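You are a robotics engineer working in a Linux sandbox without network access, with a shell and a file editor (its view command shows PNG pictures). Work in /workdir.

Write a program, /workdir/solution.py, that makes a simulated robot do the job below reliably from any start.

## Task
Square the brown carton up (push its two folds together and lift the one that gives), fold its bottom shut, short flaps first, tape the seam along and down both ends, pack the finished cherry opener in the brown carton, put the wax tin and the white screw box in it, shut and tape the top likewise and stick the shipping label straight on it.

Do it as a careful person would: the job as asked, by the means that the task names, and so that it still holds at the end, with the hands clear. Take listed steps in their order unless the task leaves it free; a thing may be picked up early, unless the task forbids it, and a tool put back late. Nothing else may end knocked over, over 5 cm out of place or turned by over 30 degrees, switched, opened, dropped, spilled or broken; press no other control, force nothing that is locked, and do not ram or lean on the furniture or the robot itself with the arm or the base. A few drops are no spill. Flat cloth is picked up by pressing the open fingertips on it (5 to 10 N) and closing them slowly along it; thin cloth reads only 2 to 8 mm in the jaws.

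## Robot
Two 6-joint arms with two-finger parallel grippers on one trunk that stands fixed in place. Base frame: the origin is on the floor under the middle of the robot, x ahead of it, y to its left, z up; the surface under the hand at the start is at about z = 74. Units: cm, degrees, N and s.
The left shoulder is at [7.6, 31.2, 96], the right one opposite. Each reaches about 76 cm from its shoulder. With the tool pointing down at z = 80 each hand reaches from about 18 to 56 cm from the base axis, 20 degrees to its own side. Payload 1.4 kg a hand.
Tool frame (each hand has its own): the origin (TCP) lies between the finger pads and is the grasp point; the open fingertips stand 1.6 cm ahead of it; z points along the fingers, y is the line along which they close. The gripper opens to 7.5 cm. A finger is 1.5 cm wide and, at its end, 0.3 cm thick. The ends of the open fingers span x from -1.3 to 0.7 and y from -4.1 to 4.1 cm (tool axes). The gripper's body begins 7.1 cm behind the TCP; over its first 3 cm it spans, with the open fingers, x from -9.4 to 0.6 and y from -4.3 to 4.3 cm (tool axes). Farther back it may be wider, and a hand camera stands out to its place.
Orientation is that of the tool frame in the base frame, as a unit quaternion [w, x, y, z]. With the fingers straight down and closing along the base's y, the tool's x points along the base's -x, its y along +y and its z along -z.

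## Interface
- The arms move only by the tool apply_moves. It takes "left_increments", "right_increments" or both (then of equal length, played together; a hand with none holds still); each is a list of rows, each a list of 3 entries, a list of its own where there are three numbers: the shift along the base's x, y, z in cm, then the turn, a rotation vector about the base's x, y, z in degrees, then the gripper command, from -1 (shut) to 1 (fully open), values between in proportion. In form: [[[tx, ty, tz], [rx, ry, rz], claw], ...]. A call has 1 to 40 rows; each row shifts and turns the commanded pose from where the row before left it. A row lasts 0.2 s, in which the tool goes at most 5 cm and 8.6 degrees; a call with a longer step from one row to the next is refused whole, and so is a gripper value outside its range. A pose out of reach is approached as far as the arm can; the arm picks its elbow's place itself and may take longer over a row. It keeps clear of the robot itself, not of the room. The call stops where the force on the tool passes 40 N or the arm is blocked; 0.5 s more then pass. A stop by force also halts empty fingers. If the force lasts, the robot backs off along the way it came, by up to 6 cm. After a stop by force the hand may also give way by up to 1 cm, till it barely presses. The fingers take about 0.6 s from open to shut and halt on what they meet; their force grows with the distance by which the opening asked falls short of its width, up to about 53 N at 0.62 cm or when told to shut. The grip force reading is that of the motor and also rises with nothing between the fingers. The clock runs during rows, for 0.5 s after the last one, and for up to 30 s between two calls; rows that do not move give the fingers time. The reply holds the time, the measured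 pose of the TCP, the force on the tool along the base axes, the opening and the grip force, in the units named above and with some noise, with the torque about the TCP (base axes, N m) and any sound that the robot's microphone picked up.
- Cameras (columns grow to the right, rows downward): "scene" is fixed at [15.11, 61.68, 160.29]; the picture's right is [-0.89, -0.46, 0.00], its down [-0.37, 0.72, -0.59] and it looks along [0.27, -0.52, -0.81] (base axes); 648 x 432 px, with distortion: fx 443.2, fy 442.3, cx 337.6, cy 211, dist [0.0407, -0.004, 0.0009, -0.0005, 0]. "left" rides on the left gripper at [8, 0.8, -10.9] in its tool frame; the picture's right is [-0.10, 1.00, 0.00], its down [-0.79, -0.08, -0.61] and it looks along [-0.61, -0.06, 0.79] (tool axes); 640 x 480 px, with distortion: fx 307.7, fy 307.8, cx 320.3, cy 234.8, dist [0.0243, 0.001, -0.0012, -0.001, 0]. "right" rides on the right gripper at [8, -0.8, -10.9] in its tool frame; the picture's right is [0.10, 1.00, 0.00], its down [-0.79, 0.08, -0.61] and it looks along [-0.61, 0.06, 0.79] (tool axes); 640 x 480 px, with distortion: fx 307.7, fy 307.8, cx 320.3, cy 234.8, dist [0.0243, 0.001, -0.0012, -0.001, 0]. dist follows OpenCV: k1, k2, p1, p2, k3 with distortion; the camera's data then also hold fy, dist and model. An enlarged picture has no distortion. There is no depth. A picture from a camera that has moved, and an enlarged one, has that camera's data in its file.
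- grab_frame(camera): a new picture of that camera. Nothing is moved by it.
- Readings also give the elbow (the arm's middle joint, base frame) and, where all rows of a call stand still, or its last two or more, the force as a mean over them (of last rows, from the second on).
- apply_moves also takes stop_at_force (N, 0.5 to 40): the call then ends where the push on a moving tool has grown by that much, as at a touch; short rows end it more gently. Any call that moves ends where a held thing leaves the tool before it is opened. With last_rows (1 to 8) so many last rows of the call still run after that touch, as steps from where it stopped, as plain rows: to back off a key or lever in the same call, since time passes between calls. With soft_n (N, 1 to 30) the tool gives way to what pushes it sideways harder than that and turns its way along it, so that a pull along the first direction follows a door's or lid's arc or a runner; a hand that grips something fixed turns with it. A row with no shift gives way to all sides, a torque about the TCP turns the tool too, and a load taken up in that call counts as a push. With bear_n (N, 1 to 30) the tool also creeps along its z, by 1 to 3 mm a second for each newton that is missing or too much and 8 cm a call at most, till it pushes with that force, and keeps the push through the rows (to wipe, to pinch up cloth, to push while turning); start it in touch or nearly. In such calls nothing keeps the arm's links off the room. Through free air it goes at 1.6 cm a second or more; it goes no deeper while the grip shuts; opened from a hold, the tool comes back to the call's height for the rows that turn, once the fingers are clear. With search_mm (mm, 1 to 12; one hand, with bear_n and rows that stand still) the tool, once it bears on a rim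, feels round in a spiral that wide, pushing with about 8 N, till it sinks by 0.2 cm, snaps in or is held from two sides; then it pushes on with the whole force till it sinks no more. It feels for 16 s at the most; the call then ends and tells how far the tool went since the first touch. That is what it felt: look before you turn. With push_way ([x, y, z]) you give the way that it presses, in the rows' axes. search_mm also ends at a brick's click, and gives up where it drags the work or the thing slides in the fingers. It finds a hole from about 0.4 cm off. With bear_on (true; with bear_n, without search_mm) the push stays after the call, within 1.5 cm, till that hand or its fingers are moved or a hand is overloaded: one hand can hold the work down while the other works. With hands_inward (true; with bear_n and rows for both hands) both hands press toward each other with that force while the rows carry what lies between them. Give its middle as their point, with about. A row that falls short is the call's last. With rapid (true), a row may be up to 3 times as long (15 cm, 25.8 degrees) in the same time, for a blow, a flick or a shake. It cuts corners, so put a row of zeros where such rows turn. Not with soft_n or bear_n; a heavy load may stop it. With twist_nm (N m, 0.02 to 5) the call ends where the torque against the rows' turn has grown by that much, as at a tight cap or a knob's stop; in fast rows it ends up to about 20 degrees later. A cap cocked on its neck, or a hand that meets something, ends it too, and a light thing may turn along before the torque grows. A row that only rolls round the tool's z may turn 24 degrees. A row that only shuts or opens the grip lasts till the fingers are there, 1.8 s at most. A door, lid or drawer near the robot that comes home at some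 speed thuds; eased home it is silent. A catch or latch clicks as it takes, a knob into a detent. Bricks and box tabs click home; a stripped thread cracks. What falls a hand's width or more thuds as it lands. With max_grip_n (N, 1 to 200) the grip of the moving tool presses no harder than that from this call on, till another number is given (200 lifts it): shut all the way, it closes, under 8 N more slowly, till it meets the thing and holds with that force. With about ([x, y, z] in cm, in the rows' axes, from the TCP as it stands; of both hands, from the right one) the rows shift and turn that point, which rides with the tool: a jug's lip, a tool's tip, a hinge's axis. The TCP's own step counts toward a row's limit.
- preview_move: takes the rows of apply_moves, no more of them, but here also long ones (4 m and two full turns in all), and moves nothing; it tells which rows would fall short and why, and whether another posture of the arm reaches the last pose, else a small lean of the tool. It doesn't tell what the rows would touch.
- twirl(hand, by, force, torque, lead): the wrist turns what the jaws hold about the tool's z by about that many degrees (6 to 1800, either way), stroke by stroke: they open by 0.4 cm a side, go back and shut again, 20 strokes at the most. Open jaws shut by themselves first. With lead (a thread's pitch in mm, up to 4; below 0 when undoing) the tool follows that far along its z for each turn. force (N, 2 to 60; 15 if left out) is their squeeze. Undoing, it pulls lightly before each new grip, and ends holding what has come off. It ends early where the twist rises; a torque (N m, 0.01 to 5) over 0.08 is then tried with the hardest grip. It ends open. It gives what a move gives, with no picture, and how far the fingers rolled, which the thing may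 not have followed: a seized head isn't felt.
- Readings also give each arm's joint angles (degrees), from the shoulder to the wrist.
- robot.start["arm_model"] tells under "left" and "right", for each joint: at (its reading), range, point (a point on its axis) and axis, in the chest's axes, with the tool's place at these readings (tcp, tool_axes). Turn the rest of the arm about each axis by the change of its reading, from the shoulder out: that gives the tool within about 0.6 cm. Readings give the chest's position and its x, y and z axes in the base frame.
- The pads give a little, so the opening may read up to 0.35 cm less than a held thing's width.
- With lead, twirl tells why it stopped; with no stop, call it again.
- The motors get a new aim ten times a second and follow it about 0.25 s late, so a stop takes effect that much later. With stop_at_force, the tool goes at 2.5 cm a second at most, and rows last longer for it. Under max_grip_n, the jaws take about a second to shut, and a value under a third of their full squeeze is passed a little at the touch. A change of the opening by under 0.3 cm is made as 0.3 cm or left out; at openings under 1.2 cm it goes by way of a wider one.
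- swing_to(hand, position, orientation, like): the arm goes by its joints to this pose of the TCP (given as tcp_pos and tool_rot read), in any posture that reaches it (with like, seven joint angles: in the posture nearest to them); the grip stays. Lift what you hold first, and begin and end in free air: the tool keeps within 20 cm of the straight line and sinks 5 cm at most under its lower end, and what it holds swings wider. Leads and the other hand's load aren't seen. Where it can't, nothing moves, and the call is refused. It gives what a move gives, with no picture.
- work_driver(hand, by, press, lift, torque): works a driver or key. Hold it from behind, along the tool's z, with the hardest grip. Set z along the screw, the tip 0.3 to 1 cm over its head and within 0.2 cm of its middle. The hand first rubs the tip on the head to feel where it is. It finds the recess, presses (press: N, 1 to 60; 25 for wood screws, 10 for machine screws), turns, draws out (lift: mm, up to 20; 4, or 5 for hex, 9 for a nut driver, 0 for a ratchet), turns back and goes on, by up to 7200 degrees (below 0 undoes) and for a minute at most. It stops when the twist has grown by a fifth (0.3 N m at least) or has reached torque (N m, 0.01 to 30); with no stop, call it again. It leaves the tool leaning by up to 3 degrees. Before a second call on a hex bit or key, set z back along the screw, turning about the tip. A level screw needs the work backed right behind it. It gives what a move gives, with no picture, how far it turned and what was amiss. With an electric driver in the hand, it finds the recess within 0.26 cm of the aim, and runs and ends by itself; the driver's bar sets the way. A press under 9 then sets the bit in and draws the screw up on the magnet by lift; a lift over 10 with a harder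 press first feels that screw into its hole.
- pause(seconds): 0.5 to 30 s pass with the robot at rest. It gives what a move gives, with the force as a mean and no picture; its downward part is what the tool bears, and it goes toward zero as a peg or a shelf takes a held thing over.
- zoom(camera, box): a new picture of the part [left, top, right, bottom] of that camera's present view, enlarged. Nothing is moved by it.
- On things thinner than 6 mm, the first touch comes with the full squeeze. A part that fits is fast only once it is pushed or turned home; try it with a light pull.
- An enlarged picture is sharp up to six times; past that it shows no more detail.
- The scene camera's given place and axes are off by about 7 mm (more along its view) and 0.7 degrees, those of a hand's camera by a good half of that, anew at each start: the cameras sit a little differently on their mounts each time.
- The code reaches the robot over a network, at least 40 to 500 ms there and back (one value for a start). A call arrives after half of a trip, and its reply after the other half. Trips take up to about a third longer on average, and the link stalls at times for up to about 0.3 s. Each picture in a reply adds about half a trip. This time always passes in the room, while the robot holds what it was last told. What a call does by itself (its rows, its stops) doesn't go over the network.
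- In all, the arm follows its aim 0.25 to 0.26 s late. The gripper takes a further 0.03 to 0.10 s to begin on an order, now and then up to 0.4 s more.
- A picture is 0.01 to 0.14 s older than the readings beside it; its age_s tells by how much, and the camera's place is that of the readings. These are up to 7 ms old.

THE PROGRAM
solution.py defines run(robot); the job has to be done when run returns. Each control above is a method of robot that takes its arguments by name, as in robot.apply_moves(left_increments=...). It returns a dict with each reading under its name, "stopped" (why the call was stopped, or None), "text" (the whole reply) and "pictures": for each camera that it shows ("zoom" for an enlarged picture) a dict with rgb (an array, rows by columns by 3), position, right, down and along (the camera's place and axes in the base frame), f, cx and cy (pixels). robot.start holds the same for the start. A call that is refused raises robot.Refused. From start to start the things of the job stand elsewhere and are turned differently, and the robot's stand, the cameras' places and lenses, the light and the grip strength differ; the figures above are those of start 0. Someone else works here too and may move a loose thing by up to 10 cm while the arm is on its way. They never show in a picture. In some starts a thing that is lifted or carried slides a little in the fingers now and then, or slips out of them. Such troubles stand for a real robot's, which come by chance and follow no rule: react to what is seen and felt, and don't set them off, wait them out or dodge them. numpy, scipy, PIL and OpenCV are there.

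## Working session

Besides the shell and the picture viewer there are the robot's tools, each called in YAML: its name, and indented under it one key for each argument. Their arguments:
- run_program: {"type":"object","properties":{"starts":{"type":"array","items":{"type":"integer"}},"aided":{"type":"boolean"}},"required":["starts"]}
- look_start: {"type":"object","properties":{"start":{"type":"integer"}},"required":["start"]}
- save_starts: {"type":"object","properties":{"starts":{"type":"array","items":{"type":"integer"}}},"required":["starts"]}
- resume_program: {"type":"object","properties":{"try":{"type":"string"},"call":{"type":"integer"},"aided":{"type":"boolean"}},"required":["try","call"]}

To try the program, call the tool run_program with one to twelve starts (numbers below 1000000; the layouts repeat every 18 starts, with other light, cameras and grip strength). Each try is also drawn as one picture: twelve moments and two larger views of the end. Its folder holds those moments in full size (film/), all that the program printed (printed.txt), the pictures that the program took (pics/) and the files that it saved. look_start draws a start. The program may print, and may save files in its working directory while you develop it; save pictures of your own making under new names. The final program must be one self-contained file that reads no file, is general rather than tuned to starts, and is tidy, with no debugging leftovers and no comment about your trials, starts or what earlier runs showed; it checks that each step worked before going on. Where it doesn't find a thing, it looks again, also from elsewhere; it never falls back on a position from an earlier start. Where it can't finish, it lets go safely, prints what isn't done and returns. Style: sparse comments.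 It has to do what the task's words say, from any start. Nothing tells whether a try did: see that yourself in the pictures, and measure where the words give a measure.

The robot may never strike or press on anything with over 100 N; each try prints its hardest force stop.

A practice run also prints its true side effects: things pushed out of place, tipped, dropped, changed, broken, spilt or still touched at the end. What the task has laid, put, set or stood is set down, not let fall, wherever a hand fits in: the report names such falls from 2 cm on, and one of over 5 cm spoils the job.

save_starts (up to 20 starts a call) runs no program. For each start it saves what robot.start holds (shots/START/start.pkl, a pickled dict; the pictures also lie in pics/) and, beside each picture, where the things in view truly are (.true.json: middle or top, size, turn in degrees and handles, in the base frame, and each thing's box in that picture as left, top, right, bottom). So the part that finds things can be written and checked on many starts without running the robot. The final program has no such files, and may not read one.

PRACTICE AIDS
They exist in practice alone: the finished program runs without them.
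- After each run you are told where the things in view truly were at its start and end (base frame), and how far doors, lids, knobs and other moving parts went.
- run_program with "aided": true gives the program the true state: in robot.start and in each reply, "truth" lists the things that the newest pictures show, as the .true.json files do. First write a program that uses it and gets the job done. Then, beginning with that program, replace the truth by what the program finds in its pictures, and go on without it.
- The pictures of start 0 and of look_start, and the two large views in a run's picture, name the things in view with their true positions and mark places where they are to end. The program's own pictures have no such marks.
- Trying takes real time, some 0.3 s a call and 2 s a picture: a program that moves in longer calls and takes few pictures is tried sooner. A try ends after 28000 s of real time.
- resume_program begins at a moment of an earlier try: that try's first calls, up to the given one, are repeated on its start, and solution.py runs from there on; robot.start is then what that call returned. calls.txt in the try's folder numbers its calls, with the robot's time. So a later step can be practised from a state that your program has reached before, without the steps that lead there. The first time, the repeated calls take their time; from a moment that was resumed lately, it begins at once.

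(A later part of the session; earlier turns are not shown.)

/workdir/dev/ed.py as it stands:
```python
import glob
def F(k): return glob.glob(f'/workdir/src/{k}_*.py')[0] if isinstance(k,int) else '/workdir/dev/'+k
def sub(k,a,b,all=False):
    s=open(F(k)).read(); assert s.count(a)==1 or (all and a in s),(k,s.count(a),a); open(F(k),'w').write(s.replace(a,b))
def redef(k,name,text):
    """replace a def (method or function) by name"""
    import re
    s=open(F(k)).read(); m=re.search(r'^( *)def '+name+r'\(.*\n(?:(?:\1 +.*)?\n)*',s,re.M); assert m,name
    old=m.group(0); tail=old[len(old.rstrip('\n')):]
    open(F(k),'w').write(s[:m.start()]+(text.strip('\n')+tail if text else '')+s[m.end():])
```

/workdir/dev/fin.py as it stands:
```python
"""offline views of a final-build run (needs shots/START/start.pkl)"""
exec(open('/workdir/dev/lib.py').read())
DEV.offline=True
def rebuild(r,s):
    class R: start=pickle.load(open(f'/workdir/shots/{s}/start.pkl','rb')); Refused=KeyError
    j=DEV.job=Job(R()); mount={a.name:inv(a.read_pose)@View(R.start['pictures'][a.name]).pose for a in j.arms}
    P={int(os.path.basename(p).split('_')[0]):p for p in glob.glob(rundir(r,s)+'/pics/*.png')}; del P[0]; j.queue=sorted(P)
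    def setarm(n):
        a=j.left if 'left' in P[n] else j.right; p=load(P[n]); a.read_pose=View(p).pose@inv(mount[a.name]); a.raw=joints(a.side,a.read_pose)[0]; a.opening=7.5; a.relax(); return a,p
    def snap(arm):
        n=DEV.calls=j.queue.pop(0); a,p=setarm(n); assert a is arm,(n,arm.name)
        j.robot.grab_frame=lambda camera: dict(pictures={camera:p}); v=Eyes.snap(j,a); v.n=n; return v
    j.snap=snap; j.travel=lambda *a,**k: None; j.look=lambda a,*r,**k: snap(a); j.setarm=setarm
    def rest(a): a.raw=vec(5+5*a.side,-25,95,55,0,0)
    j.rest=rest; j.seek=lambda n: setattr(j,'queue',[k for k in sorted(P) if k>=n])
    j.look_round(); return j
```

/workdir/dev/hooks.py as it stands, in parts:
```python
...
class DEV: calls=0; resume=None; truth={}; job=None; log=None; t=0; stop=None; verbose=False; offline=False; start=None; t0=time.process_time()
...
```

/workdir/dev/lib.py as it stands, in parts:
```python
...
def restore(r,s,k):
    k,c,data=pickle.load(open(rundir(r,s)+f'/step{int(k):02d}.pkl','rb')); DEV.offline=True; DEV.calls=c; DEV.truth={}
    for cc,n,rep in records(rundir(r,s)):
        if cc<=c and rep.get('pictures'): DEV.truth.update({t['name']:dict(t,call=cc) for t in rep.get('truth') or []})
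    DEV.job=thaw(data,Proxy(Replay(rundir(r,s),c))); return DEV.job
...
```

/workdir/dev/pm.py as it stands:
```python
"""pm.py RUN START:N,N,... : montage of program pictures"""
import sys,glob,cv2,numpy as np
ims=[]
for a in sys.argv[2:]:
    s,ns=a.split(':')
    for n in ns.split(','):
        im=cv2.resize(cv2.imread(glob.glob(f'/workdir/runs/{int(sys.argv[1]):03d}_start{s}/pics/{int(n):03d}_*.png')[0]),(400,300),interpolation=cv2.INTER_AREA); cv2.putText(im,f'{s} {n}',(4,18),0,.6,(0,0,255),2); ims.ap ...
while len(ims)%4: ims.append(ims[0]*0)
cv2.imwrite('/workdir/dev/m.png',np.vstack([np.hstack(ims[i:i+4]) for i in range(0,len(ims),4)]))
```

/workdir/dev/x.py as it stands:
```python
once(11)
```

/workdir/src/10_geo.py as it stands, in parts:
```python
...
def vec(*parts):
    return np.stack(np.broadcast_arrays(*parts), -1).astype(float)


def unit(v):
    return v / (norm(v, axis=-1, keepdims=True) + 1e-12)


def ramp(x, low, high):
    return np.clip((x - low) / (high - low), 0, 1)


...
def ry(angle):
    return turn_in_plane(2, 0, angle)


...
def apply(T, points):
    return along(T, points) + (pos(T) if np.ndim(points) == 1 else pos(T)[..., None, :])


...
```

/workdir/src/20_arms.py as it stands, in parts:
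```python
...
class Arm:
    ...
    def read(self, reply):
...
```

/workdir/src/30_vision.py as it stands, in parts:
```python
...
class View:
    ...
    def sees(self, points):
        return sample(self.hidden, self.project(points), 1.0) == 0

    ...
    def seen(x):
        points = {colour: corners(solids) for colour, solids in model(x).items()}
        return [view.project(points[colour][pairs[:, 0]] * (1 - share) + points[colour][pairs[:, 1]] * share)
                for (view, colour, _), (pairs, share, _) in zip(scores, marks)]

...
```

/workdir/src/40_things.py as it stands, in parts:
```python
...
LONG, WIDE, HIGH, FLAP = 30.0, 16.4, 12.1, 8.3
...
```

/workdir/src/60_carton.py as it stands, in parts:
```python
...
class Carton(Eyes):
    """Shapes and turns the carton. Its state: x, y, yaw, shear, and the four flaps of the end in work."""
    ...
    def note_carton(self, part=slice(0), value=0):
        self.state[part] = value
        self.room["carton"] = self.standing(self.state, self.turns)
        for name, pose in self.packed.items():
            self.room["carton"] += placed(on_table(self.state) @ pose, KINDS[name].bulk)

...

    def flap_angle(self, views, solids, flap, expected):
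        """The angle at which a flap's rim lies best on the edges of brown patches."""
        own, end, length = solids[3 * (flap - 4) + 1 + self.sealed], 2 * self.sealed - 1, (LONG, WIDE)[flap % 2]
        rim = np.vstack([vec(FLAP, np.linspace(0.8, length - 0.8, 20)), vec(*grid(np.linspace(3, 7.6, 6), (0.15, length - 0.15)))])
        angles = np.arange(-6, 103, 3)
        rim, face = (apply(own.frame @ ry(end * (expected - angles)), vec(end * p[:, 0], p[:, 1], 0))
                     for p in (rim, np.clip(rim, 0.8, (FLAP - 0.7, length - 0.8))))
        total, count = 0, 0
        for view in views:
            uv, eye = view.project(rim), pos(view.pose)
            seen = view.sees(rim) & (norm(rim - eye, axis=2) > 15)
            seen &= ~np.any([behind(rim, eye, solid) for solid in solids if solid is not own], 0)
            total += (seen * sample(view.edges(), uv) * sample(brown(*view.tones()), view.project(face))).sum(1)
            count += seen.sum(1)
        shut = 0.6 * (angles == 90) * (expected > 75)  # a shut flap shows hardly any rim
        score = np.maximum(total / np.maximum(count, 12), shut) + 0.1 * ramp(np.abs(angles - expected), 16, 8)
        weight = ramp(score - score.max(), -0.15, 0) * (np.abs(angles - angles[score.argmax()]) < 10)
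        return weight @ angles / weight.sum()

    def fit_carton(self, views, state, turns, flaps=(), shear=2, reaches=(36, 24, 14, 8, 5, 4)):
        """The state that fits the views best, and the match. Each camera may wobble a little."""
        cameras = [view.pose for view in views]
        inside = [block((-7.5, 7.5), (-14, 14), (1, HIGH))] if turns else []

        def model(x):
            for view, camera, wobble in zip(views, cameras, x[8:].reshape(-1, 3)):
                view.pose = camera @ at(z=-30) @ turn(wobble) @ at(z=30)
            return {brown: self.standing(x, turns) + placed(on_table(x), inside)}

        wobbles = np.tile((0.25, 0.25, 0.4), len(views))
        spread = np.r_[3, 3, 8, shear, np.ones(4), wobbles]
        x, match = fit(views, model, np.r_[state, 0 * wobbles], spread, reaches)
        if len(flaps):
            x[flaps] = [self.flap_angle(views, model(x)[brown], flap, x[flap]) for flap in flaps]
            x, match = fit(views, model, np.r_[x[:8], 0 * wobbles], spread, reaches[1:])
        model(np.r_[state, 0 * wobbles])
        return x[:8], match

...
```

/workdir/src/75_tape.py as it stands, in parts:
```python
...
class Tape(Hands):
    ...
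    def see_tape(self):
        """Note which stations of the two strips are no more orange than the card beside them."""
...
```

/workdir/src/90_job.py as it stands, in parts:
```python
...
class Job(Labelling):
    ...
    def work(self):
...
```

```bash
cd /workdir; cat > /tmp/a.py <<'E'
exec(open('/workdir/dev/fin.py').read())
import inspect,textwrap
s=open('/workdir/src/60_carton.py').read(); a=s.index('    def flap_angle'); b=s.index('    def fit_carton')
src=textwrap.dedent(s[a:b]).replace("        count += seen.sum(1)","        count += seen.sum(1); n=(own.frame @ ry(end * (expected - angles)))[:,:3,2]; i=2 if flap==4 else 13; print('  flap',flap,view.n,angles[i],total[i].round(1),count[i],'slant',np.degrees(np.arcsin(unit(eye-rim[i].mean(0))@n[i])).round(1))")
exec(src); Carton.flap_angle=Job.flap_angle=flap_angle
j=rebuild(110,241)
j.turns=1
for n in (344,):
    j.state=np.r_[vec(37.3,.3,-6.7),90,90,90,90,90.]; j.note_carton(); j.setarm({344:342,356:350,486:484}[n])
    j.seek(n); j.see_tape()
E
dev/py /tmp/a.py; cat dev/rep.py; cat dev/cases.py | head -20
```

```text
found [33.2 -6.1 -0.5] lea 57 -7 -1 gun 49 -45 11 ope 41 32 178 tin 60 25 0 lab 58 -39 0 box 53 -6 115
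  flap 4 348 0 18.0 21 slant -0.4
  flap 4 350 0 35.1 53 slant -0.0
  flap 4 344 0 35.1 58 slant 5.2
  flap 4 346 0 35.1 58 slant 16.5
  flap 6 348 33 11.5 22 slant -1.0
  flap 6 350 33 17.0 39 slant -0.6
  flap 6 344 33 17.0 57 slant 5.2
  flap 6 346 33 17.0 62 slant -2.4
#350 see k1 [37.3 0.4 -6.8] 90 90 90 90 90 d [0. 0.1 -0.1] m0.94/1
#350 tape TTTTTTTTT TTTTTTTTT
"""rep.py run start step [from to]: replay a step offline, verbosely"""
exec(open('/workdir/dev/lib.py').read())
r,s,k=sys.argv[1:4]; lo,hi=map(int,(sys.argv[4:6] or [0])+[9999]*(len(sys.argv)<6))
j=restore(r,s,k); DEV.verbose=True; _say=say
def say(*a):
    if DEV.calls>hi: raise SystemExit
    if DEV.calls>=lo: _say(*a)
DEV.stop=int(k)+1; j.work(int(k))
exec(open('/workdir/dev/lib.py').read())
DEV.offline=True
def case(f):
    if '/' not in f: f=f'/tmp/cases/see_{f}.pkl'
    C=pickle.load(open(f,'rb')); j=DEV.job=thaw(C['job'],None); V=[]
    for a,(raw,o) in zip(j.arms,C['arms']): a.raw,a.opening=raw,o
    for d in C['views']: v=View.__new__(View); v.__dict__=dict(d,arm=getattr(j,d['arm'])); V.append(v)
    return j,V,C['doubts'],C['truth']
def marks(v,solids,colour=brown,reach=4):
    pairs,share,normal=outline(v,solids); P=corners(solids); uv=v.project(P[pairs[:,0]]*(1-share)+P[pairs[:,1]]*share); im=v.rgb.copy()
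    if len(uv):
        gap,good,clear=find_edges(v,(255*colour(*v.tones())).astype(np.uint8),uv,normal,reach)
        for p,g,k,c in zip(uv,gap,good,clear): cv2.circle(im,(int(p[0]),int(p[1])),2,(0,255,0) if k and abs(g)<.7*reach else (255,255,0) if k else (255,0,0) if c else (0,0,255),-1)
    return im
```

```bash
cd /workdir; python3 - <<'E'
exec(open('/workdir/dev/ed.py').read())
sub(60,'''        rim, face = (apply(own.frame @ ry(end * (expected - angles)), vec(end * p[:, 0], p[:, 1], 0))
                     for p in (rim, np.clip(rim, 0.8, (FLAP - 0.7, length - 0.8))))
''','''        frames = own.frame @ ry(end * (expected - angles))
        rim, face = (apply(frames, vec(end * p[:, 0], p[:, 1], 0)) for p in (rim, np.clip(rim, 0.8, (FLAP - 0.7, length - 0.8))))
''')
sub(60,'''            seen = view.sees(rim) & (norm(rim - eye, axis=2) > 15)
''','''            edge_on = np.abs(unit(apply(inv(frames), eye))[:, 2:]) < 0.07 * (expected > 75)  # a shut flap's hinge would pass for its rim
            seen = view.sees(rim) & (norm(rim - eye, axis=2) > 15) & ~edge_on
''')
E
cat > /tmp/b.py <<'E'
exec(open('/workdir/dev/lib.py').read())
_say=say
for s in (216,217,219,221,222,224,226,229,231,232):
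    for k in (3,4,5,10,11,12):
        def say(*a):
            if ' see' in str(a[0]) or 'tape' in str(a[0]) or '!!' in str(a[0]): _say(s,k,*a)
        j=restore(109,s,k); DEV.stop=k+1
        try: j.work(k)
        except SystemExit: pass
E
(SRC=/tmp/src_110 dev/py /tmp/b.py > /tmp/old.txt 2>&1 &  dev/py /tmp/b.py > /tmp/new.txt 2>&1; wait); wc -l /tmp/old.txt /tmp/new.txt; diff <(grep -v '==' /tmp/old.txt) <(grep -v '==' /tmp/new.txt) | grep '^[<>]' | cut -c1-110 | head -60
```

```text
  272 /tmp/old.txt
  272 /tmp/new.txt
  544 total
```

```bash
cd /workdir; head -5 /tmp/new.txt; cat > /tmp/a.py <<'E'
exec(open('/workdir/dev/fin.py').read())
import inspect,textwrap
s=open('/workdir/src/60_carton.py').read(); a=s.index('    def flap_angle'); b=s.index('    def fit_carton')
src=textwrap.dedent(s[a:b]).replace("    weight = ramp(score","    raw=total/np.maximum(count,12); k=np.argsort(-raw)[:3]; print('  flap',flap,round(expected),[(int(angles[i]),round(float(raw[i]),2),int(count[i])) for i in k])\n    weight = ramp(score")
exec(src); Carton.flap_angle=Job.flap_angle=flap_angle
j=rebuild(110,241)
j.turns=1
for n in (344,356,486):
    j.state=np.r_[vec(37.3,.3,-6.7),90,90,90,90,90.]; j.note_carton(); j.setarm({344:342,356:350,486:484}[n])
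    j.seek(n); j.see_tape()
E
dev/py /tmp/a.py
cat > /tmp/c.py <<'E'
exec(open('/workdir/dev/lib.py').read())
import textwrap
s=open('/workdir/src/60_carton.py').read(); a=s.index('    def flap_angle'); b=s.index('    def fit_carton')
OUT=[]
src=textwrap.dedent(s[a:b]).replace("    weight = ramp(score","    i=score.argmax(); far=np.abs(angles-angles[i])>15; m=np.where(far,score,0).argmax(); OUT.append((round(float(score[i]-score[m]),2),CUR,DEV.calls,int(flap),round(expected),int(angles[i]),round(float(score[i]),2),int(angles[m]),int(count[m])))\n    weight = ramp(score")
exec(src); Carton.flap_angle=Job.flap_angle=flap_angle
say=lambda *a: None
for s in (216,217,219,221,222,224,226,229,231,232):
    for k in (3,4,5,10,11,12):
        CUR=(s,k); j=restore(109,s,k); DEV.stop=k+1
        try: j.work(k)
        except SystemExit: pass
print(len(OUT))
for o in sorted(OUT)[:16]: print(o)
E
dev/py /tmp/c.py
```

```text
216 3 #95 see k1 [39.7 -6.3 -0.7] 90 0 -2 -1 -1 d [0.1 -0. -0.2] m0.96/1
216 3 #104 see k1 [37.6 -3.1 1.4] 88 1 -2 -1 -1 d [0.6 -0.1 1.4] m0.95/1
216 3 #116 see k1 [37.7 -3. 1.6] 89 0 95 -1 94 d [0.1 0.2 0.2] m0.94/1
216 4 #120 see k1 [37.7 -3. 1.7] 89 0 95 -1 94 d [0. -0. 0.1] m0.93/1
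216 4 #143 see k1 [38.3 -3.1 -0.5] 88 0 95 53 94 d [0.6 -0.1 -2.2] m0.92/1
found [33.2 -6.1 -0.5] lea 57 -7 -1 gun 49 -45 11 ope 41 32 178 tin 60 25 0 lab 58 -39 0 box 53 -6 115
  flap 4 90 [(90, 0.28, 103), (96, 0.27, 49), (87, 0.27, 103)]
  flap 6 90 [(93, 0.39, 44), (96, 0.37, 16), (90, 0.22, 93)]
#350 see k1 [37.3 0.4 -6.8] 90 90 90 90 90 d [0. 0.1 -0.1] m0.94/1
#350 tape TTTTTTTTT TTTTTTTTT
  flap 4 90 [(87, 0.29, 98), (90, 0.28, 102), (93, 0.28, 107)]
  flap 6 90 [(96, 0.57, 20), (93, 0.34, 59), (87, 0.22, 87)]
#362 see k1 [37.4 0.3 -7.1] 91 90 90 93 90 d [0.1 0. -0.4] m0.96/1
#362 tape TTTTTTTTT TTTTTTTTT
  flap 4 90 [(90, 0.29, 99), (96, 0.27, 50), (87, 0.27, 97)]
  flap 6 90 [(96, 0.32, 29), (93, 0.3, 79), (90, 0.28, 94)]
#492 see k1 [37.7 0.4 -7.1] 91 90 90 90 90 d [0.4 0.1 -0.4] m0.91/1
#492 tape TTTTTTTTT TTTTTTTTT
326
(0.1, (217, 5), 206, 6, 53, 54, 0.52, 93, 5)
(0.15, (224, 5), 203, 6, 53, 54, 0.97, 96, 15)
(0.22, (229, 10), 450, 7, 0, 0, 0.83, 102, 20)
(0.23, (217, 12), 561, 4, 47, 48, 0.94, 96, 17)
(0.26, (226, 10), 483, 7, 92, 96, 0.84, 0, 32)
(0.27, (222, 4), 175, 4, 53, 54, 0.57, -6, 40)
(0.28, (229, 3), 95, 7, 0, 0, 0.79, 93, 53)
(0.31, (222, 11), 525, 6, 48, 51, 0.94, 69, 39)
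(0.32, (221, 5), 190, 4, 52, 54, 0.87, 99, 51)
(0.33, (229, 10), 450, 5, 0, -3, 1.08, 102, 16)
(0.34, (221, 12), 669, 6, 54, 54, 1.05, 96, 14)
(0.35, (224, 10), 484, 7, 0, -3, 0.94, 87, 53)
(0.35, (226, 12), 575, 4, 53, 54, 1.07, 96, 15)
(0.35, (232, 4), 112, 4, 1, 0, 0.99, 18, 17)
(0.36, (221, 12), 632, 4, 52, 54, 1.06, 96, 25)
(0.37, (224, 4), 113, 4, 2, 3, 0.74, 21, 36)
```

```bash
cd /workdir; python3 dev/build.py x.py; cp -r src /tmp/src_111
```

```text
2318 lines
```

run_program:
  starts: [252,253,254,255,257,258,259,260,262,265,267,268]

```text
start 252: the program ran to its end; ended at 1720 s after 770 calls; force stops 0; side effects: none; picture: runs/112_start252/film.png
truly, at the start (base frame, cm): brown carton middle [45.0, -1.6, 74.2], turned -88.0 degrees; finished cherry opener middle [47.4, 23.9, 76.0], turned 175.0 degrees; brown carton inside top [39.5, -1.8, 82.6], turned -88.0 degrees; wax tin middle [67.5, 18.0, 75.1], turned 78.0 degrees; white screw box middle [69.8, 29.1, 75.0], turned -77.0 degrees; shipping label middle [68.4, -42.1, 81.5], turned -106.0 degrees; brown carton front bottom flap middle [34.7, -2.0, 74.2], turned to 0.0 degrees (shut 90.0, open 0.0); brown carton back bottom flap middle [35.4, -18.5, 75.1], turned to 0.0 degrees (shut 90.0, open 0.0); wax rag middle [58.5, 54.3, 90.1], its own corners [[47.7, 64.8, 90.1], [47.8, 44.1, 90.1], [68.7, 44.1, 90.1], [68.6, 64.9, 90.1]], 100% lying open; brown carton left bottom flap middle [34.8, 4.7, 74.9], turned to 0.0 degrees (shut 90.0, open 0.0); brown carton back wall middle [45.6, -18.1, 75.1], turned to 178.0 degrees (shut 90.0, open 0.0); brown carton left wall middle [44.7, 5.1, 74.9], turned to 2.0 degrees (shut 90.0, open 0.0); disc magnet middle [58.6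, 79.6, 90.6], turned 0.0 degrees; brown carton front top flap middle [55.2, -1.2, 74.2], turned to 0.0 degrees (shut 90.0, open 0.0); brown carton back top flap middle [55.9, -17.7, 75.1], turned to 0.0 degrees (shut 90.0, open 0.0); top tool cabinet drawer middle [55.9, 80.0, 79.1], slid to 0.0 (shut 0.0, open 37.5)
truly, at the end (base frame, cm): brown carton middle [49.0, 7.0, 80.2], turned -87.0 degrees; shipping label middle [44.4, 6.9, 86.5], turned 3.0 degrees; brown carton left top flap middle [40.0, 17.7, 85.4], turned to 96.6 degrees (shut 90.0, open 0.0); brown carton left wall middle [39.9, 21.9, 80.2], turned to 90.4 degrees (shut 90.0, open 0.0); brown carton right top flap middle [41.1, -4.3, 85.4], turned to 97.3 degrees (shut 90.0, open 0.0); brown carton right wall middle [41.2, -8.5, 80.2], turned to 90.4 degrees (shut 90.0, open 0.0); wax rag middle [58.5, 54.3, 90.1], its own corners [[47.7, 64.8, 90.1], [47.8, 44.1, 90.1], [68.7, 44.1, 90.1], [68.6, 64.9, 90.1]], 100% lying open; brown carton back top flap middle [36.3, 6.6, 86.3], turned to 90.1 degrees (shut 90.0, open 0.0); brown carton front top flap middle [44.8, 6.8, 86.3], turned to 90.6 degrees (shut 90.0, open 0.0); blue tape gun middle [46.0, -47.1, 76.9], turned 10.0 degrees
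truly, parts that move: brown carton front bottom flap turns from 90 (shut) to 0 (open) degrees: 0 at the start, 0 to 90.6 on the way, 90 at the end; brown carton back bottom flap turns from 90 (shut) to 0 (open) degrees: 0 at the start, 0 to 90.6 on the way, 90 at the end; brown carton left bottom flap turns from 90 (shut) to 0 (open) degrees: 0 at the start, 0 to 161 on the way, 89.7 at the end; brown carton back wall turns from 90 (shut) to 0 (open) degrees: 178 at the start, 45.3 to 178 on the way, 89.6 at the end; brown carton left wall turns from 90 (shut) to 0 (open) degrees: 2 at the start, 2 to 134.7 on the way, 90.4 at the end; brown carton front top flap turns from 90 (shut) to 0 (open) degrees: 0 at the start, -1.4 to 90.7 on the way, 90.6 at the end; brown carton back top flap turns from 90 (shut) to 0 (open) degrees: 0 at the start, 0 to 90.6 on the way, 90.1 at the end; top tool cabinet drawer slides from 0 (shut) to 375 (open) mm: 0 at the start, 0 to 0 on the way, 0 at the end

start 253: the program ran to its end; ended at 1645 s after 756 calls; force stops 0; side effects: none; picture: runs/112_start253/film.png
truly, at the start (base frame, cm): brown carton middle [29.4, 4.8, 74.2], turned -83.0 degrees; finished cherry opener middle [27.2, 32.7, 76.0], turned -180.0 degrees; brown carton inside top [24.0, 4.1, 82.6], turned -83.0 degrees; wax tin middle [47.8, 42.0, 75.1], turned -175.0 degrees; white screw box middle [49.1, 34.0, 75.0], turned 23.0 degrees; shipping label middle [54.3, -34.8, 81.5], turned -85.0 degrees; brown carton back wall middle [31.4, -11.6, 75.1], turned to 178.0 degrees (shut 90.0, open 0.0); brown carton back bottom flap middle [21.2, -12.8, 75.1], turned to 0.0 degrees (shut 90.0, open 0.0); brown carton front bottom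 flap middle [19.2, 3.6, 74.2], turned to 0.0 degrees (shut 90.0, open 0.0); brown carton back top flap middle [41.5, -10.4, 75.1], turned to 0.0 degrees (shut 90.0, open 0.0); brown carton left wall middle [28.6, 11.5, 74.9], turned to 2.0 degrees (shut 90.0, open 0.0); brown carton front top flap middle [39.6, 6.0, 74.2], turned to 0.0 degrees (shut 90.0, open 0.0); brown carton left bottom flap middle [18.8, 10.3, 74.9], turned to 0.0 degrees (shut 90.0, open 0.0); brown carton left top flap middle [38.4, 12.7, 74.9], turned to 0.0 degrees (shut 90.0, open 0.0); wax rag middle [43.5, 64.3, 90.1], its own corners [[32.7, 74.8, 90.1], [32.8, 54.1, 90.1], [53.7, 54.1, 90.1], [53.6, 74.9, 90.1]], 100% lying open; leaflet middle [56.4, 8.3, 87.3], turned -89.0 degrees
truly, at the end (base frame, cm): brown carton middle [45.1, 6.0, 80.2], turned -90.0 degrees; shipping label middle [40.8, 5.9, 86.5], turned 0.0 degrees; brown carton left top flap middle [36.7, 17.0, 85.4], turned to 96.5 degrees (shut 90.0, open 0.0); brown carton left wall middle [36.6, 21.2, 80.2], turned to 89.5 degrees (shut 90.0, open 0.0); brown carton right top flap middle [36.6, -5.0, 85.6], turned to 94.1 degrees (shut 90.0, open 0.0); blue tape gun middle [32.2, -37.4, 76.9], turned 20.0 degrees; wax rag middle [43.5, 64.3, 90.1], its own corners [[32.7, 74.8, 90.1], [32.8, 54.1, 90.1], [53.7, 54.1, 90.1], [53.6, 74.9, 90.1]], 100% lying open; brown carton right wall middle [36.6, -9.2, 80.2], turned to 89.5 degrees (shut 90.0, open 0.0); brown carton back top flap middle [32.4, 5.9, 86.3], turned to 90.2 degrees (shut 90.0, open 0.0); brown carton front top flap middle [40.9, 6.0, 86.3], turned to 90.5 degrees (shut 90.0, open 0.0); label feeder middle [56.9, -34.5, 77.7], turned -85.0 degrees
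truly, parts that move: brown carton back wall turns from 90 (shut) to 0 (open) degrees: 178 at the start, 45.8 to 178 on the way, 90.5 at the end; brown carton back bottom flap turns from 90 (shut) to 0 (open) degrees: 0 at the start, 0 to 90.6 on the way, 90 at the end; brown carton front bottom flap turns from 90 (shut) to 0 (open) degrees: 0 at the start, 0 to 90.7 on the way, 90 at the end; brown carton back top flap turns from 90 (shut) to 0 (open) degrees: 0 at the start, 0 to 90.5 on the way, 90.2 at the end; brown carton left wall turns from 90 (shut) to 0 (open) degrees: 2 at the start, 2 to 134.2 on the way, 89.5 at the end; brown carton front top flap turns from 90 (shut) to 0 (open) degrees: 0 at the start, -1.9 to 90.6 on the way, 90.5 at the end; brown carton left bottom flap turns from 90 (shut) to 0 (open) degrees: 0 at the start, 0 to 162 on the way, 89.7 at the end; brown carton left top flap turns from 90 (shut) to 0 (open) degrees: 0 at the start, 0 to 160.4 on the way, 96.5 at the end

start 254: the program ran to its end; ended at 1580 s after 751 calls; force stops 0; side effects: none; picture: runs/112_start254/film.png
truly, at the start (base frame, cm): brown carton middle [46.1, 2.9, 74.2], turned -97.0 degrees; finished cherry opener middle [41.7, 31.9, 76.0], turned -177.0 degrees; brown carton inside top [40.7, 3.6, 82.6], turned -97.0 degrees; wax tin middle [60.8, 27.0, 75.1], turned -13.0 degrees; white screw box middle [72.6, 36.7, 75.0], turned -45.0 degrees; shipping label middle [76.4, -35.1, 81.5], turned -105.0 degrees; brown carton back bottom flap middle [33.8, -12.1, 75.1], turned to 0.0 degrees (shut 90.0, open 0.0); brown carton back wall middle [44.0, -13.5, 75.1], turned to 178.0 degrees (shut 90.0, open 0.0); brown carton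 front bottom flap middle [36.0, 4.2, 74.2], turned to 0.0 degrees (shut 90.0, open 0.0); brown carton left bottom flap middle [37.2, 10.9, 74.9], turned to 0.0 degrees (shut 90.0, open 0.0); brown carton left wall middle [47.0, 9.6, 74.9], turned to 2.0 degrees (shut 90.0, open 0.0); brown carton back top flap middle [54.2, -14.8, 75.1], turned to 0.0 degrees (shut 90.0, open 0.0); brown carton front top flap middle [56.3, 1.5, 74.2], turned to 0.0 degrees (shut 90.0, open 0.0); brown carton left top flap middle [56.8, 8.3, 74.9], turned to 0.0 degrees (shut 90.0, open 0.0); blue tape gun middle [45.4, -37.6, 76.9], turned 10.0 degrees; leaflet middle [72.7, -3.4, 87.3], turned -91.0 degrees
truly, at the end (base frame, cm): brown carton middle [50.3, 3.7, 80.2], turned -90.0 degrees; shipping label middle [46.3, 3.5, 86.5], turned 0.0 degrees; brown carton left top flap middle [41.9, 14.6, 85.4], turned to 96.4 degrees (shut 90.0, open 0.0); brown carton left wall middle [41.8, 18.8, 80.2], turned to 89.3 degrees (shut 90.0, open 0.0); brown carton right wall middle [41.9, -11.6, 80.2], turned to 89.3 degrees (shut 90.0, open 0.0); blue tape gun middle [45.7, -37.6, 76.9], turned 8.0 degrees; brown carton back top flap middle [37.6, 3.5, 86.3], turned to 90.2 degrees (shut 90.0, open 0.0); brown carton front top flap middle [46.1, 3.7, 86.3], turned to 90.6 degrees (shut 90.0, open 0.0)
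truly, parts that move: brown carton back bottom flap turns from 90 (shut) to 0 (open) degrees: 0 at the start, 0 to 90.7 on the way, 90 at the end; brown carton back wall turns from 90 (shut) to 0 (open) degrees: 178 at the start, 45 to 178 on the way, 90.7 at the end; brown carton front bottom flap turns from 90 (shut) to 0 (open) degrees: 0 at the start, 0 to 90.7 on the way, 90 at the end; brown carton left bottom flap turns from 90 (shut) to 0 (open) degrees: 0 at the start, 0 to 158.5 on the way, 89.7 at the end; brown carton left wall turns from 90 (shut) to 0 (open) degrees: 2 at the start, 2 to 135 on the way, 89.3 at the end; brown carton back top flap turns from 90 (shut) to 0 (open) degrees: 0 at the start, -0.6 to 90.5 on the way, 90.2 at the end; brown carton front top flap turns from 90 (shut) to 0 (open) degrees: 0 at the start, -2.5 to 90.7 on the way, 90.6 at the end; brown carton left top flap turns from 90 (shut) to 0 (open) degrees: 0 at the start, -0.1 to 158.6 on the way, 96.4 at the end

start 255: the program ran to its end; ended at 1535 s after 710 calls; force stops 0; side effects: none; picture: runs/112_start255/film.png
truly, at the start (base frame, cm): brown carton middle [30.9, -8.0, 74.2], turned -78.0 degrees; finished cherry opener middle [32.4, 24.4, 76.0], turned -175.0 degrees; brown carton inside top [25.6, -9.1, 82.6], turned -78.0 degrees; wax tin middle [59.4, 26.0, 75.1], turned 79.0 degrees; white screw box middle [54.5, 17.3, 75.0], turned -101.0 degrees; shipping label middle [55.5, -46.0, 81.5], turned -56.0 degrees; brown carton back wall middle [34.2, -24.1, 75.1], turned to 178.0 degrees (shut 90.0, open 0.0); brown carton back top flap middle [44.3, -22.0, 75.1], turned to 0.0 degrees (shut 90.0, open 0.0); brown carton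 back bottom flap middle [24.2, -26.2, 75.1], turned to 0.0 degrees (shut 90.0, open 0.0); brown carton left top flap middle [39.2, 0.7, 74.9], turned to 0.0 degrees (shut 90.0, open 0.0); brown carton left wall middle [29.6, -1.3, 74.9], turned to 2.0 degrees (shut 90.0, open 0.0); brown carton front top flap middle [41.0, -5.9, 74.2], turned to 0.0 degrees (shut 90.0, open 0.0); brown carton front bottom flap middle [20.9, -10.0, 74.2], turned to 0.0 degrees (shut 90.0, open 0.0); brown carton left bottom flap middle [19.9, -3.3, 74.9], turned to 0.0 degrees (shut 90.0, open 0.0); leaflet middle [61.2, -13.2, 87.3], turned -90.0 degrees; blue tape gun middle [30.4, -47.6, 76.9], turned 10.0 degrees
truly, at the end (base frame, cm): brown carton middle [48.7, 0.8, 80.2], turned -87.0 degrees; shipping label middle [44.4, 0.2, 86.5], turned 3.0 degrees; wax rag middle [43.5, 54.3, 90.1], its own corners [[32.7, 64.8, 90.1], [32.8, 44.1, 90.1], [53.7, 44.1, 90.1], [53.6, 64.9, 90.1]], 100% lying open; brown carton right top flap middle [40.7, -10.9, 85.6], turned to 93.8 degrees (shut 90.0, open 0.0); glue bottle middle [66.8, 47.0, 98.7], turned -90.0 degrees; brown carton left top flap middle [40.0, 11.1, 85.6], turned to 94.6 degrees (shut 90.0, open 0.0); brown carton left wall middle [39.6, 15.2, 80.2], turned to 87.7 degrees (shut 90.0, open 0.0); ball-nose bit middle [63.8, 56.3, 94.1], turned 0.0 degrees; blue tape gun middle [30.2, -44.8, 76.9], turned 10.0 degrees; brown carton back top flap middle [36.1, -0.5, 86.3], turned to 90.0 degrees (shut 90.0, open 0.0); brown carton front top flap middle [44.6, 0.6, 86.3], turned to 90.3 degrees (shut 90.0, open 0.0); bit block middle [63.8, 57.5, 91.5], turned -90.0 degrees
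truly, parts that move: brown carton back wall turns from 90 (shut) to 0 (open) degrees: 178 at the start, 45.6 to 178 on the way, 92.3 at the end; brown carton back top flap turns from 90 (shut) to 0 (open) degrees: 0 at the start, -0.3 to 90.4 on the way, 90 at the end; brown carton back bottom flap turns from 90 (shut) to 0 (open) degrees: 0 at the start, 0 to 90.5 on the way, 90 at the end; brown carton left top flap turns from 90 (shut) to 0 (open) degrees: 0 at the start, 0 to 157.5 on the way, 94.6 at the end; brown carton left wall turns from 90 (shut) to 0 (open) degrees: 2 at the start, 2 to 134.4 on the way, 87.7 at the end; brown carton front top flap turns from 90 (shut) to 0 (open) degrees: 0 at the start, -1.2 to 90.4 on the way, 90.3 at the end; brown carton front bottom flap turns from 90 (shut) to 0 (open) degrees: 0 at the start, 0 to 90.4 on the way, 90 at the end; brown carton left bottom flap turns from 90 (shut) to 0 (open) degrees: 0 at the start, -0.1 to 158.3 on the way, 89.7 at the end

start 257: the program ran to its end; ended at 1583 s after 735 calls; force stops 0; side effects: none; picture: runs/112_start257/film.png
truly, at the start (base frame, cm): brown carton middle [47.1, 11.8, 74.2], turned -93.0 degrees; finished cherry opener middle [43.7, 41.6, 76.0], turned -179.0 degrees; brown carton inside top [41.6, 12.0, 82.6], turned -93.0 degrees; wax tin middle [68.8, 29.9, 75.1], turned 39.0 degrees; white screw box middle [76.6, 39.2, 75.0], turned -104.0 degrees; shipping label middle [76.1, -29.7, 81.5], turned -125.0 degrees; brown carton back bottom flap middle [36.0, -4.2, 75.1], turned to 0.0 degrees (shut 90.0, open 0.0); brown carton front bottom flap middle [36.8, 12.3, 74.2], turned to 0.0 degrees (shut 90.0, open 0.0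); brown carton left bottom flap middle [37.5, 19.0, 74.9], turned to 0.0 degrees (shut 90.0, open 0.0); brown carton back wall middle [46.3, -4.7, 75.1], turned to 178.0 degrees (shut 90.0, open 0.0); brown carton left wall middle [47.4, 18.5, 74.9], turned to 2.0 degrees (shut 90.0, open 0.0); brown carton back top flap middle [56.5, -5.2, 75.1], turned to 0.0 degrees (shut 90.0, open 0.0); brown carton left top flap middle [57.3, 18.0, 74.9], turned to 0.0 degrees (shut 90.0, open 0.0); brown carton front top flap middle [57.3, 11.3, 74.2], turned to 0.0 degrees (shut 90.0, open 0.0); blue tape gun middle [45.4, -32.6, 76.9], turned 10.0 degrees
truly, at the end (base frame, cm): brown carton middle [51.3, 2.3, 80.2], turned -90.0 degrees; shipping label middle [47.1, 1.9, 86.5], turned -1.0 degrees; brown carton left top flap middle [43.0, 13.3, 85.4], turned to 97.0 degrees (shut 90.0, open 0.0); brown carton left wall middle [43.0, 17.5, 80.2], turned to 89.4 degrees (shut 90.0, open 0.0); blue tape gun middle [45.3, -33.1, 76.9], turned 11.0 degrees; brown carton back top flap middle [38.7, 2.3, 86.3], turned to 90.3 degrees (shut 90.0, open 0.0)
truly, parts that move: brown carton back bottom flap turns from 90 (shut) to 0 (open) degrees: 0 at the start, 0 to 90.7 on the way, 90 at the end; brown carton front bottom flap turns from 90 (shut) to 0 (open) degrees: 0 at the start, 0 to 90.7 on the way, 90 at the end; brown carton left bottom flap turns from 90 (shut) to 0 (open) degrees: 0 at the start, 0 to 163 on the way, 89.7 at the end; brown carton back wall turns from 90 (shut) to 0 (open) degrees: 178 at the start, 45 to 178 on the way, 90.6 at the end; brown carton left wall turns from 90 (shut) to 0 (open) degrees: 2 at the start, 2 to 135 on the way, 89.4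 at the end; brown carton back top flap turns from 90 (shut) to 0 (open) degrees: 0 at the start, 0 to 90.6 on the way, 90.3 at the end; brown carton left top flap turns from 90 (shut) to 0 (open) degrees: 0 at the start, 0 to 161.2 on the way, 97 at the end; brown carton front top flap turns from 90 (shut) to 0 (open) degrees: 0 at the start, -1.1 to 90.7 on the way, 90.6 at the end

start 258: the program ran to its end; ended at 1605 s after 719 calls; force stops 0; side effects: none; picture: runs/112_start258/film.png
truly, at the start (base frame, cm): brown carton middle [40.5, 1.7, 74.2], turned -81.0 degrees; finished cherry opener middle [37.4, 37.4, 76.0], turned 177.0 degrees; brown carton inside top [35.1, 0.9, 82.6], turned -81.0 degrees; wax tin middle [57.4, 32.2, 75.1], turned -9.0 degrees; white screw box middle [70.4, 26.8, 75.0], turned -30.0 degrees; shipping label middle [63.6, -37.0, 81.5], turned -98.0 degrees; brown carton front bottom flap middle [30.3, 0.2, 74.2], turned to 0.0 degrees (shut 90.0, open 0.0); brown carton back bottom flap middle [32.8, -16.1, 75.1], turned to 0.0 degrees (shut 90.0, open 0.0); brown carton left bottom flap middle [29.7, 6.9, 74.9], turned to 0.0 degrees (shut 90.0, open 0.0); wax rag middle [53.5, 64.3, 90.1], its own corners [[42.7, 74.8, 90.1], [42.8, 54.1, 90.1], [63.7, 54.1, 90.1], [63.6, 74.9, 90.1]], 100% lying open; brown carton back wall middle [42.9, -14.6, 75.1], turned to 178.0 degrees (shut 90.0, open 0.0); brown carton left wall middle [39.5, 8.4, 74.9], turned to 2.0 degrees (shut 90.0, open 0.0); brown carton front top flap middle [50.6, 3.2, 74.2], turned to 0.0 degrees (shut 90.0, open 0.0); brown carton back top flap middle [53.1, -13.1, 75.1], turned to 0.0 degrees (shut 90.0, open 0.0); brown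 carton left top flap middle [49.2, 9.8, 74.9], turned to 0.0 degrees (shut 90.0, open 0.0); blue tape gun middle [40.4, -37.6, 76.9], turned 10.0 degrees
truly, at the end (base frame, cm): brown carton middle [51.3, 5.0, 80.2], turned -89.0 degrees; shipping label middle [47.1, 4.9, 86.5], turned 1.0 degrees; brown carton left top flap middle [42.6, 15.7, 85.4], turned to 97.1 degrees (shut 90.0, open 0.0); brown carton right top flap middle [43.1, -6.3, 85.4], turned to 96.7 degrees (shut 90.0, open 0.0); brown carton left wall middle [42.5, 19.9, 80.2], turned to 89.6 degrees (shut 90.0, open 0.0); blue tape gun middle [40.6, -37.7, 76.9], turned 10.0 degrees; brown carton right wall middle [43.2, -10.5, 80.2], turned to 89.6 degrees (shut 90.0, open 0.0); brown carton back top flap middle [38.6, 4.6, 86.3], turned to 90.4 degrees (shut 90.0, open 0.0); wax rag middle [53.5, 64.3, 90.1], its own corners [[42.7, 74.8, 90.1], [42.8, 54.1, 90.1], [63.7, 54.1, 90.1], [63.6, 74.9, 90.1]], 100% lying open
truly, parts that move: brown carton front bottom flap turns from 90 (shut) to 0 (open) degrees: 0 at the start, 0 to 90.7 on the way, 90 at the end; brown carton back bottom flap turns from 90 (shut) to 0 (open) degrees: 0 at the start, 0 to 90.6 on the way, 90 at the end; brown carton left bottom flap turns from 90 (shut) to 0 (open) degrees: 0 at the start, 0 to 162.3 on the way, 89.7 at the end; brown carton back wall turns from 90 (shut) to 0 (open) degrees: 178 at the start, 47.9 to 178 on the way, 90.4 at the end; brown carton left wall turns from 90 (shut) to 0 (open) degrees: 2 at the start, 2 to 132.1 on the way, 89.6 at the end; brown carton front top flap turns from 90 (shut) to 0 (open) degrees: 0 at the start, -2.1 to 90.7 on the way, 90.7 at the end; brown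 carton back top flap turns from 90 (shut) to 0 (open) degrees: 0 at the start, -1.1 to 90.7 on the way, 90.4 at the end; brown carton left top flap turns from 90 (shut) to 0 (open) degrees: 0 at the start, 0 to 159.9 on the way, 97.1 at the end

start 259: the program ran to its end; ended at 1799 s after 731 calls; force stops 0; side effects: none; picture: runs/112_start259/film.png
truly, at the start (base frame, cm): brown carton middle [34.5, 2.2, 74.2], turned -90.0 degrees; finished cherry opener middle [41.8, 31.8, 76.0], turned -2.0 degrees; brown carton inside top [29.0, 2.2, 82.6], turned -90.0 degrees; wax tin middle [61.6, 25.1, 75.1], turned -37.0 degrees; white screw box middle [54.1, -5.9, 75.0], turned 114.0 degrees; shipping label middle [59.5, -39.0, 81.5], turned -90.0 degrees; blue tape gun middle [35.4, -42.6, 76.9], turned 10.0 degrees; brown carton left bottom flap middle [24.6, 9.0, 74.9], turned to 0.0 degrees (shut 90.0, open 0.0); brown carton left wall middle [34.5, 9.0, 74.9], turned to 2.0 degrees (shut 90.0, open 0.0); brown carton front bottom flap middle [24.2, 2.2, 74.2], turned to 0.0 degrees (shut 90.0, open 0.0); brown carton right bottom flap middle [24.6, -21.0, 74.5], turned to -0.0 degrees (shut 90.0, open 0.0); brown carton right wall middle [34.5, -21.0, 74.5], turned to 2.0 degrees (shut 90.0, open 0.0); brown carton left top flap middle [44.4, 9.0, 74.9], turned to 0.0 degrees (shut 90.0, open 0.0); brown carton front top flap middle [44.8, 2.2, 74.2], turned to 0.0 degrees (shut 90.0, open 0.0); brown carton back bottom flap middle [24.2, -14.2, 75.1], turned to 0.0 degrees (shut 90.0, open 0.0); brown carton back wall middle [34.5, -14.2, 75.1], turned to 178.0 degrees (shut 90.0, open 0.0)
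truly, at the end (base frame, cm): brown carton middle [50.2, 4.6, 80.2], turned -90.0 degrees; white screw box middle [54.1, -5.9, 75.0], turned 106.0 degrees; shipping label middle [46.1, 4.5, 86.5], turned -3.0 degrees; brown carton left top flap middle [41.8, 15.5, 85.6], turned to 94.6 degrees (shut 90.0, open 0.0); brown carton right top flap middle [41.8, -6.5, 85.8], turned to 91.8 degrees (shut 90.0, open 0.0); wax rag middle [48.5, 59.3, 90.1], its own corners [[37.7, 69.8, 90.1], [37.8, 49.1, 90.1], [58.7, 49.1, 90.1], [58.6, 69.9, 90.1]], 100% lying open; brown carton left wall middle [41.7, 19.7, 80.2], turned to 89.5 degrees (shut 90.0, open 0.0); brown carton right wall middle [41.8, -10.7, 80.2], turned to 89.5 degrees (shut 90.0, open 0.0); blue tape gun middle [35.1, -42.0, 76.9], turned 10.0 degrees; brown carton back top flap middle [37.5, 4.4, 86.4], turned to 89.3 degrees (shut 90.0, open 0.0)
truly, parts that move: brown carton left bottom flap turns from 90 (shut) to 0 (open) degrees: 0 at the start, 0 to 159.5 on the way, 89.7 at the end; brown carton left wall turns from 90 (shut) to 0 (open) degrees: 2 at the start, 2 to 133.2 on the way, 89.5 at the end; brown carton front bottom flap turns from 90 (shut) to 0 (open) degrees: 0 at the start, 0 to 90.6 on the way, 90 at the end; brown carton right bottom flap turns from 90 (shut) to 0 (open) degrees: -0 at the start, -0 to 160.5 on the way, 89.7 at the end; brown carton right wall turns from 90 (shut) to 0 (open) degrees: 2 at the start, 2 to 133.2 on the way, 89.5 at the end; brown carton left top flap turns from 90 (shut) to 0 (open) degrees: 0 at the start, 0 to 157.2 on the way, 94.6 at the end; brown carton front top flap turns from 90 (shut) to 0 (open) degrees: 0 at the start, -0.9 to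 90.5 on the way, 90.4 at the end; brown carton back bottom flap turns from 90 (shut) to 0 (open) degrees: 0 at the start, 0 to 90.6 on the way, 90 at the end

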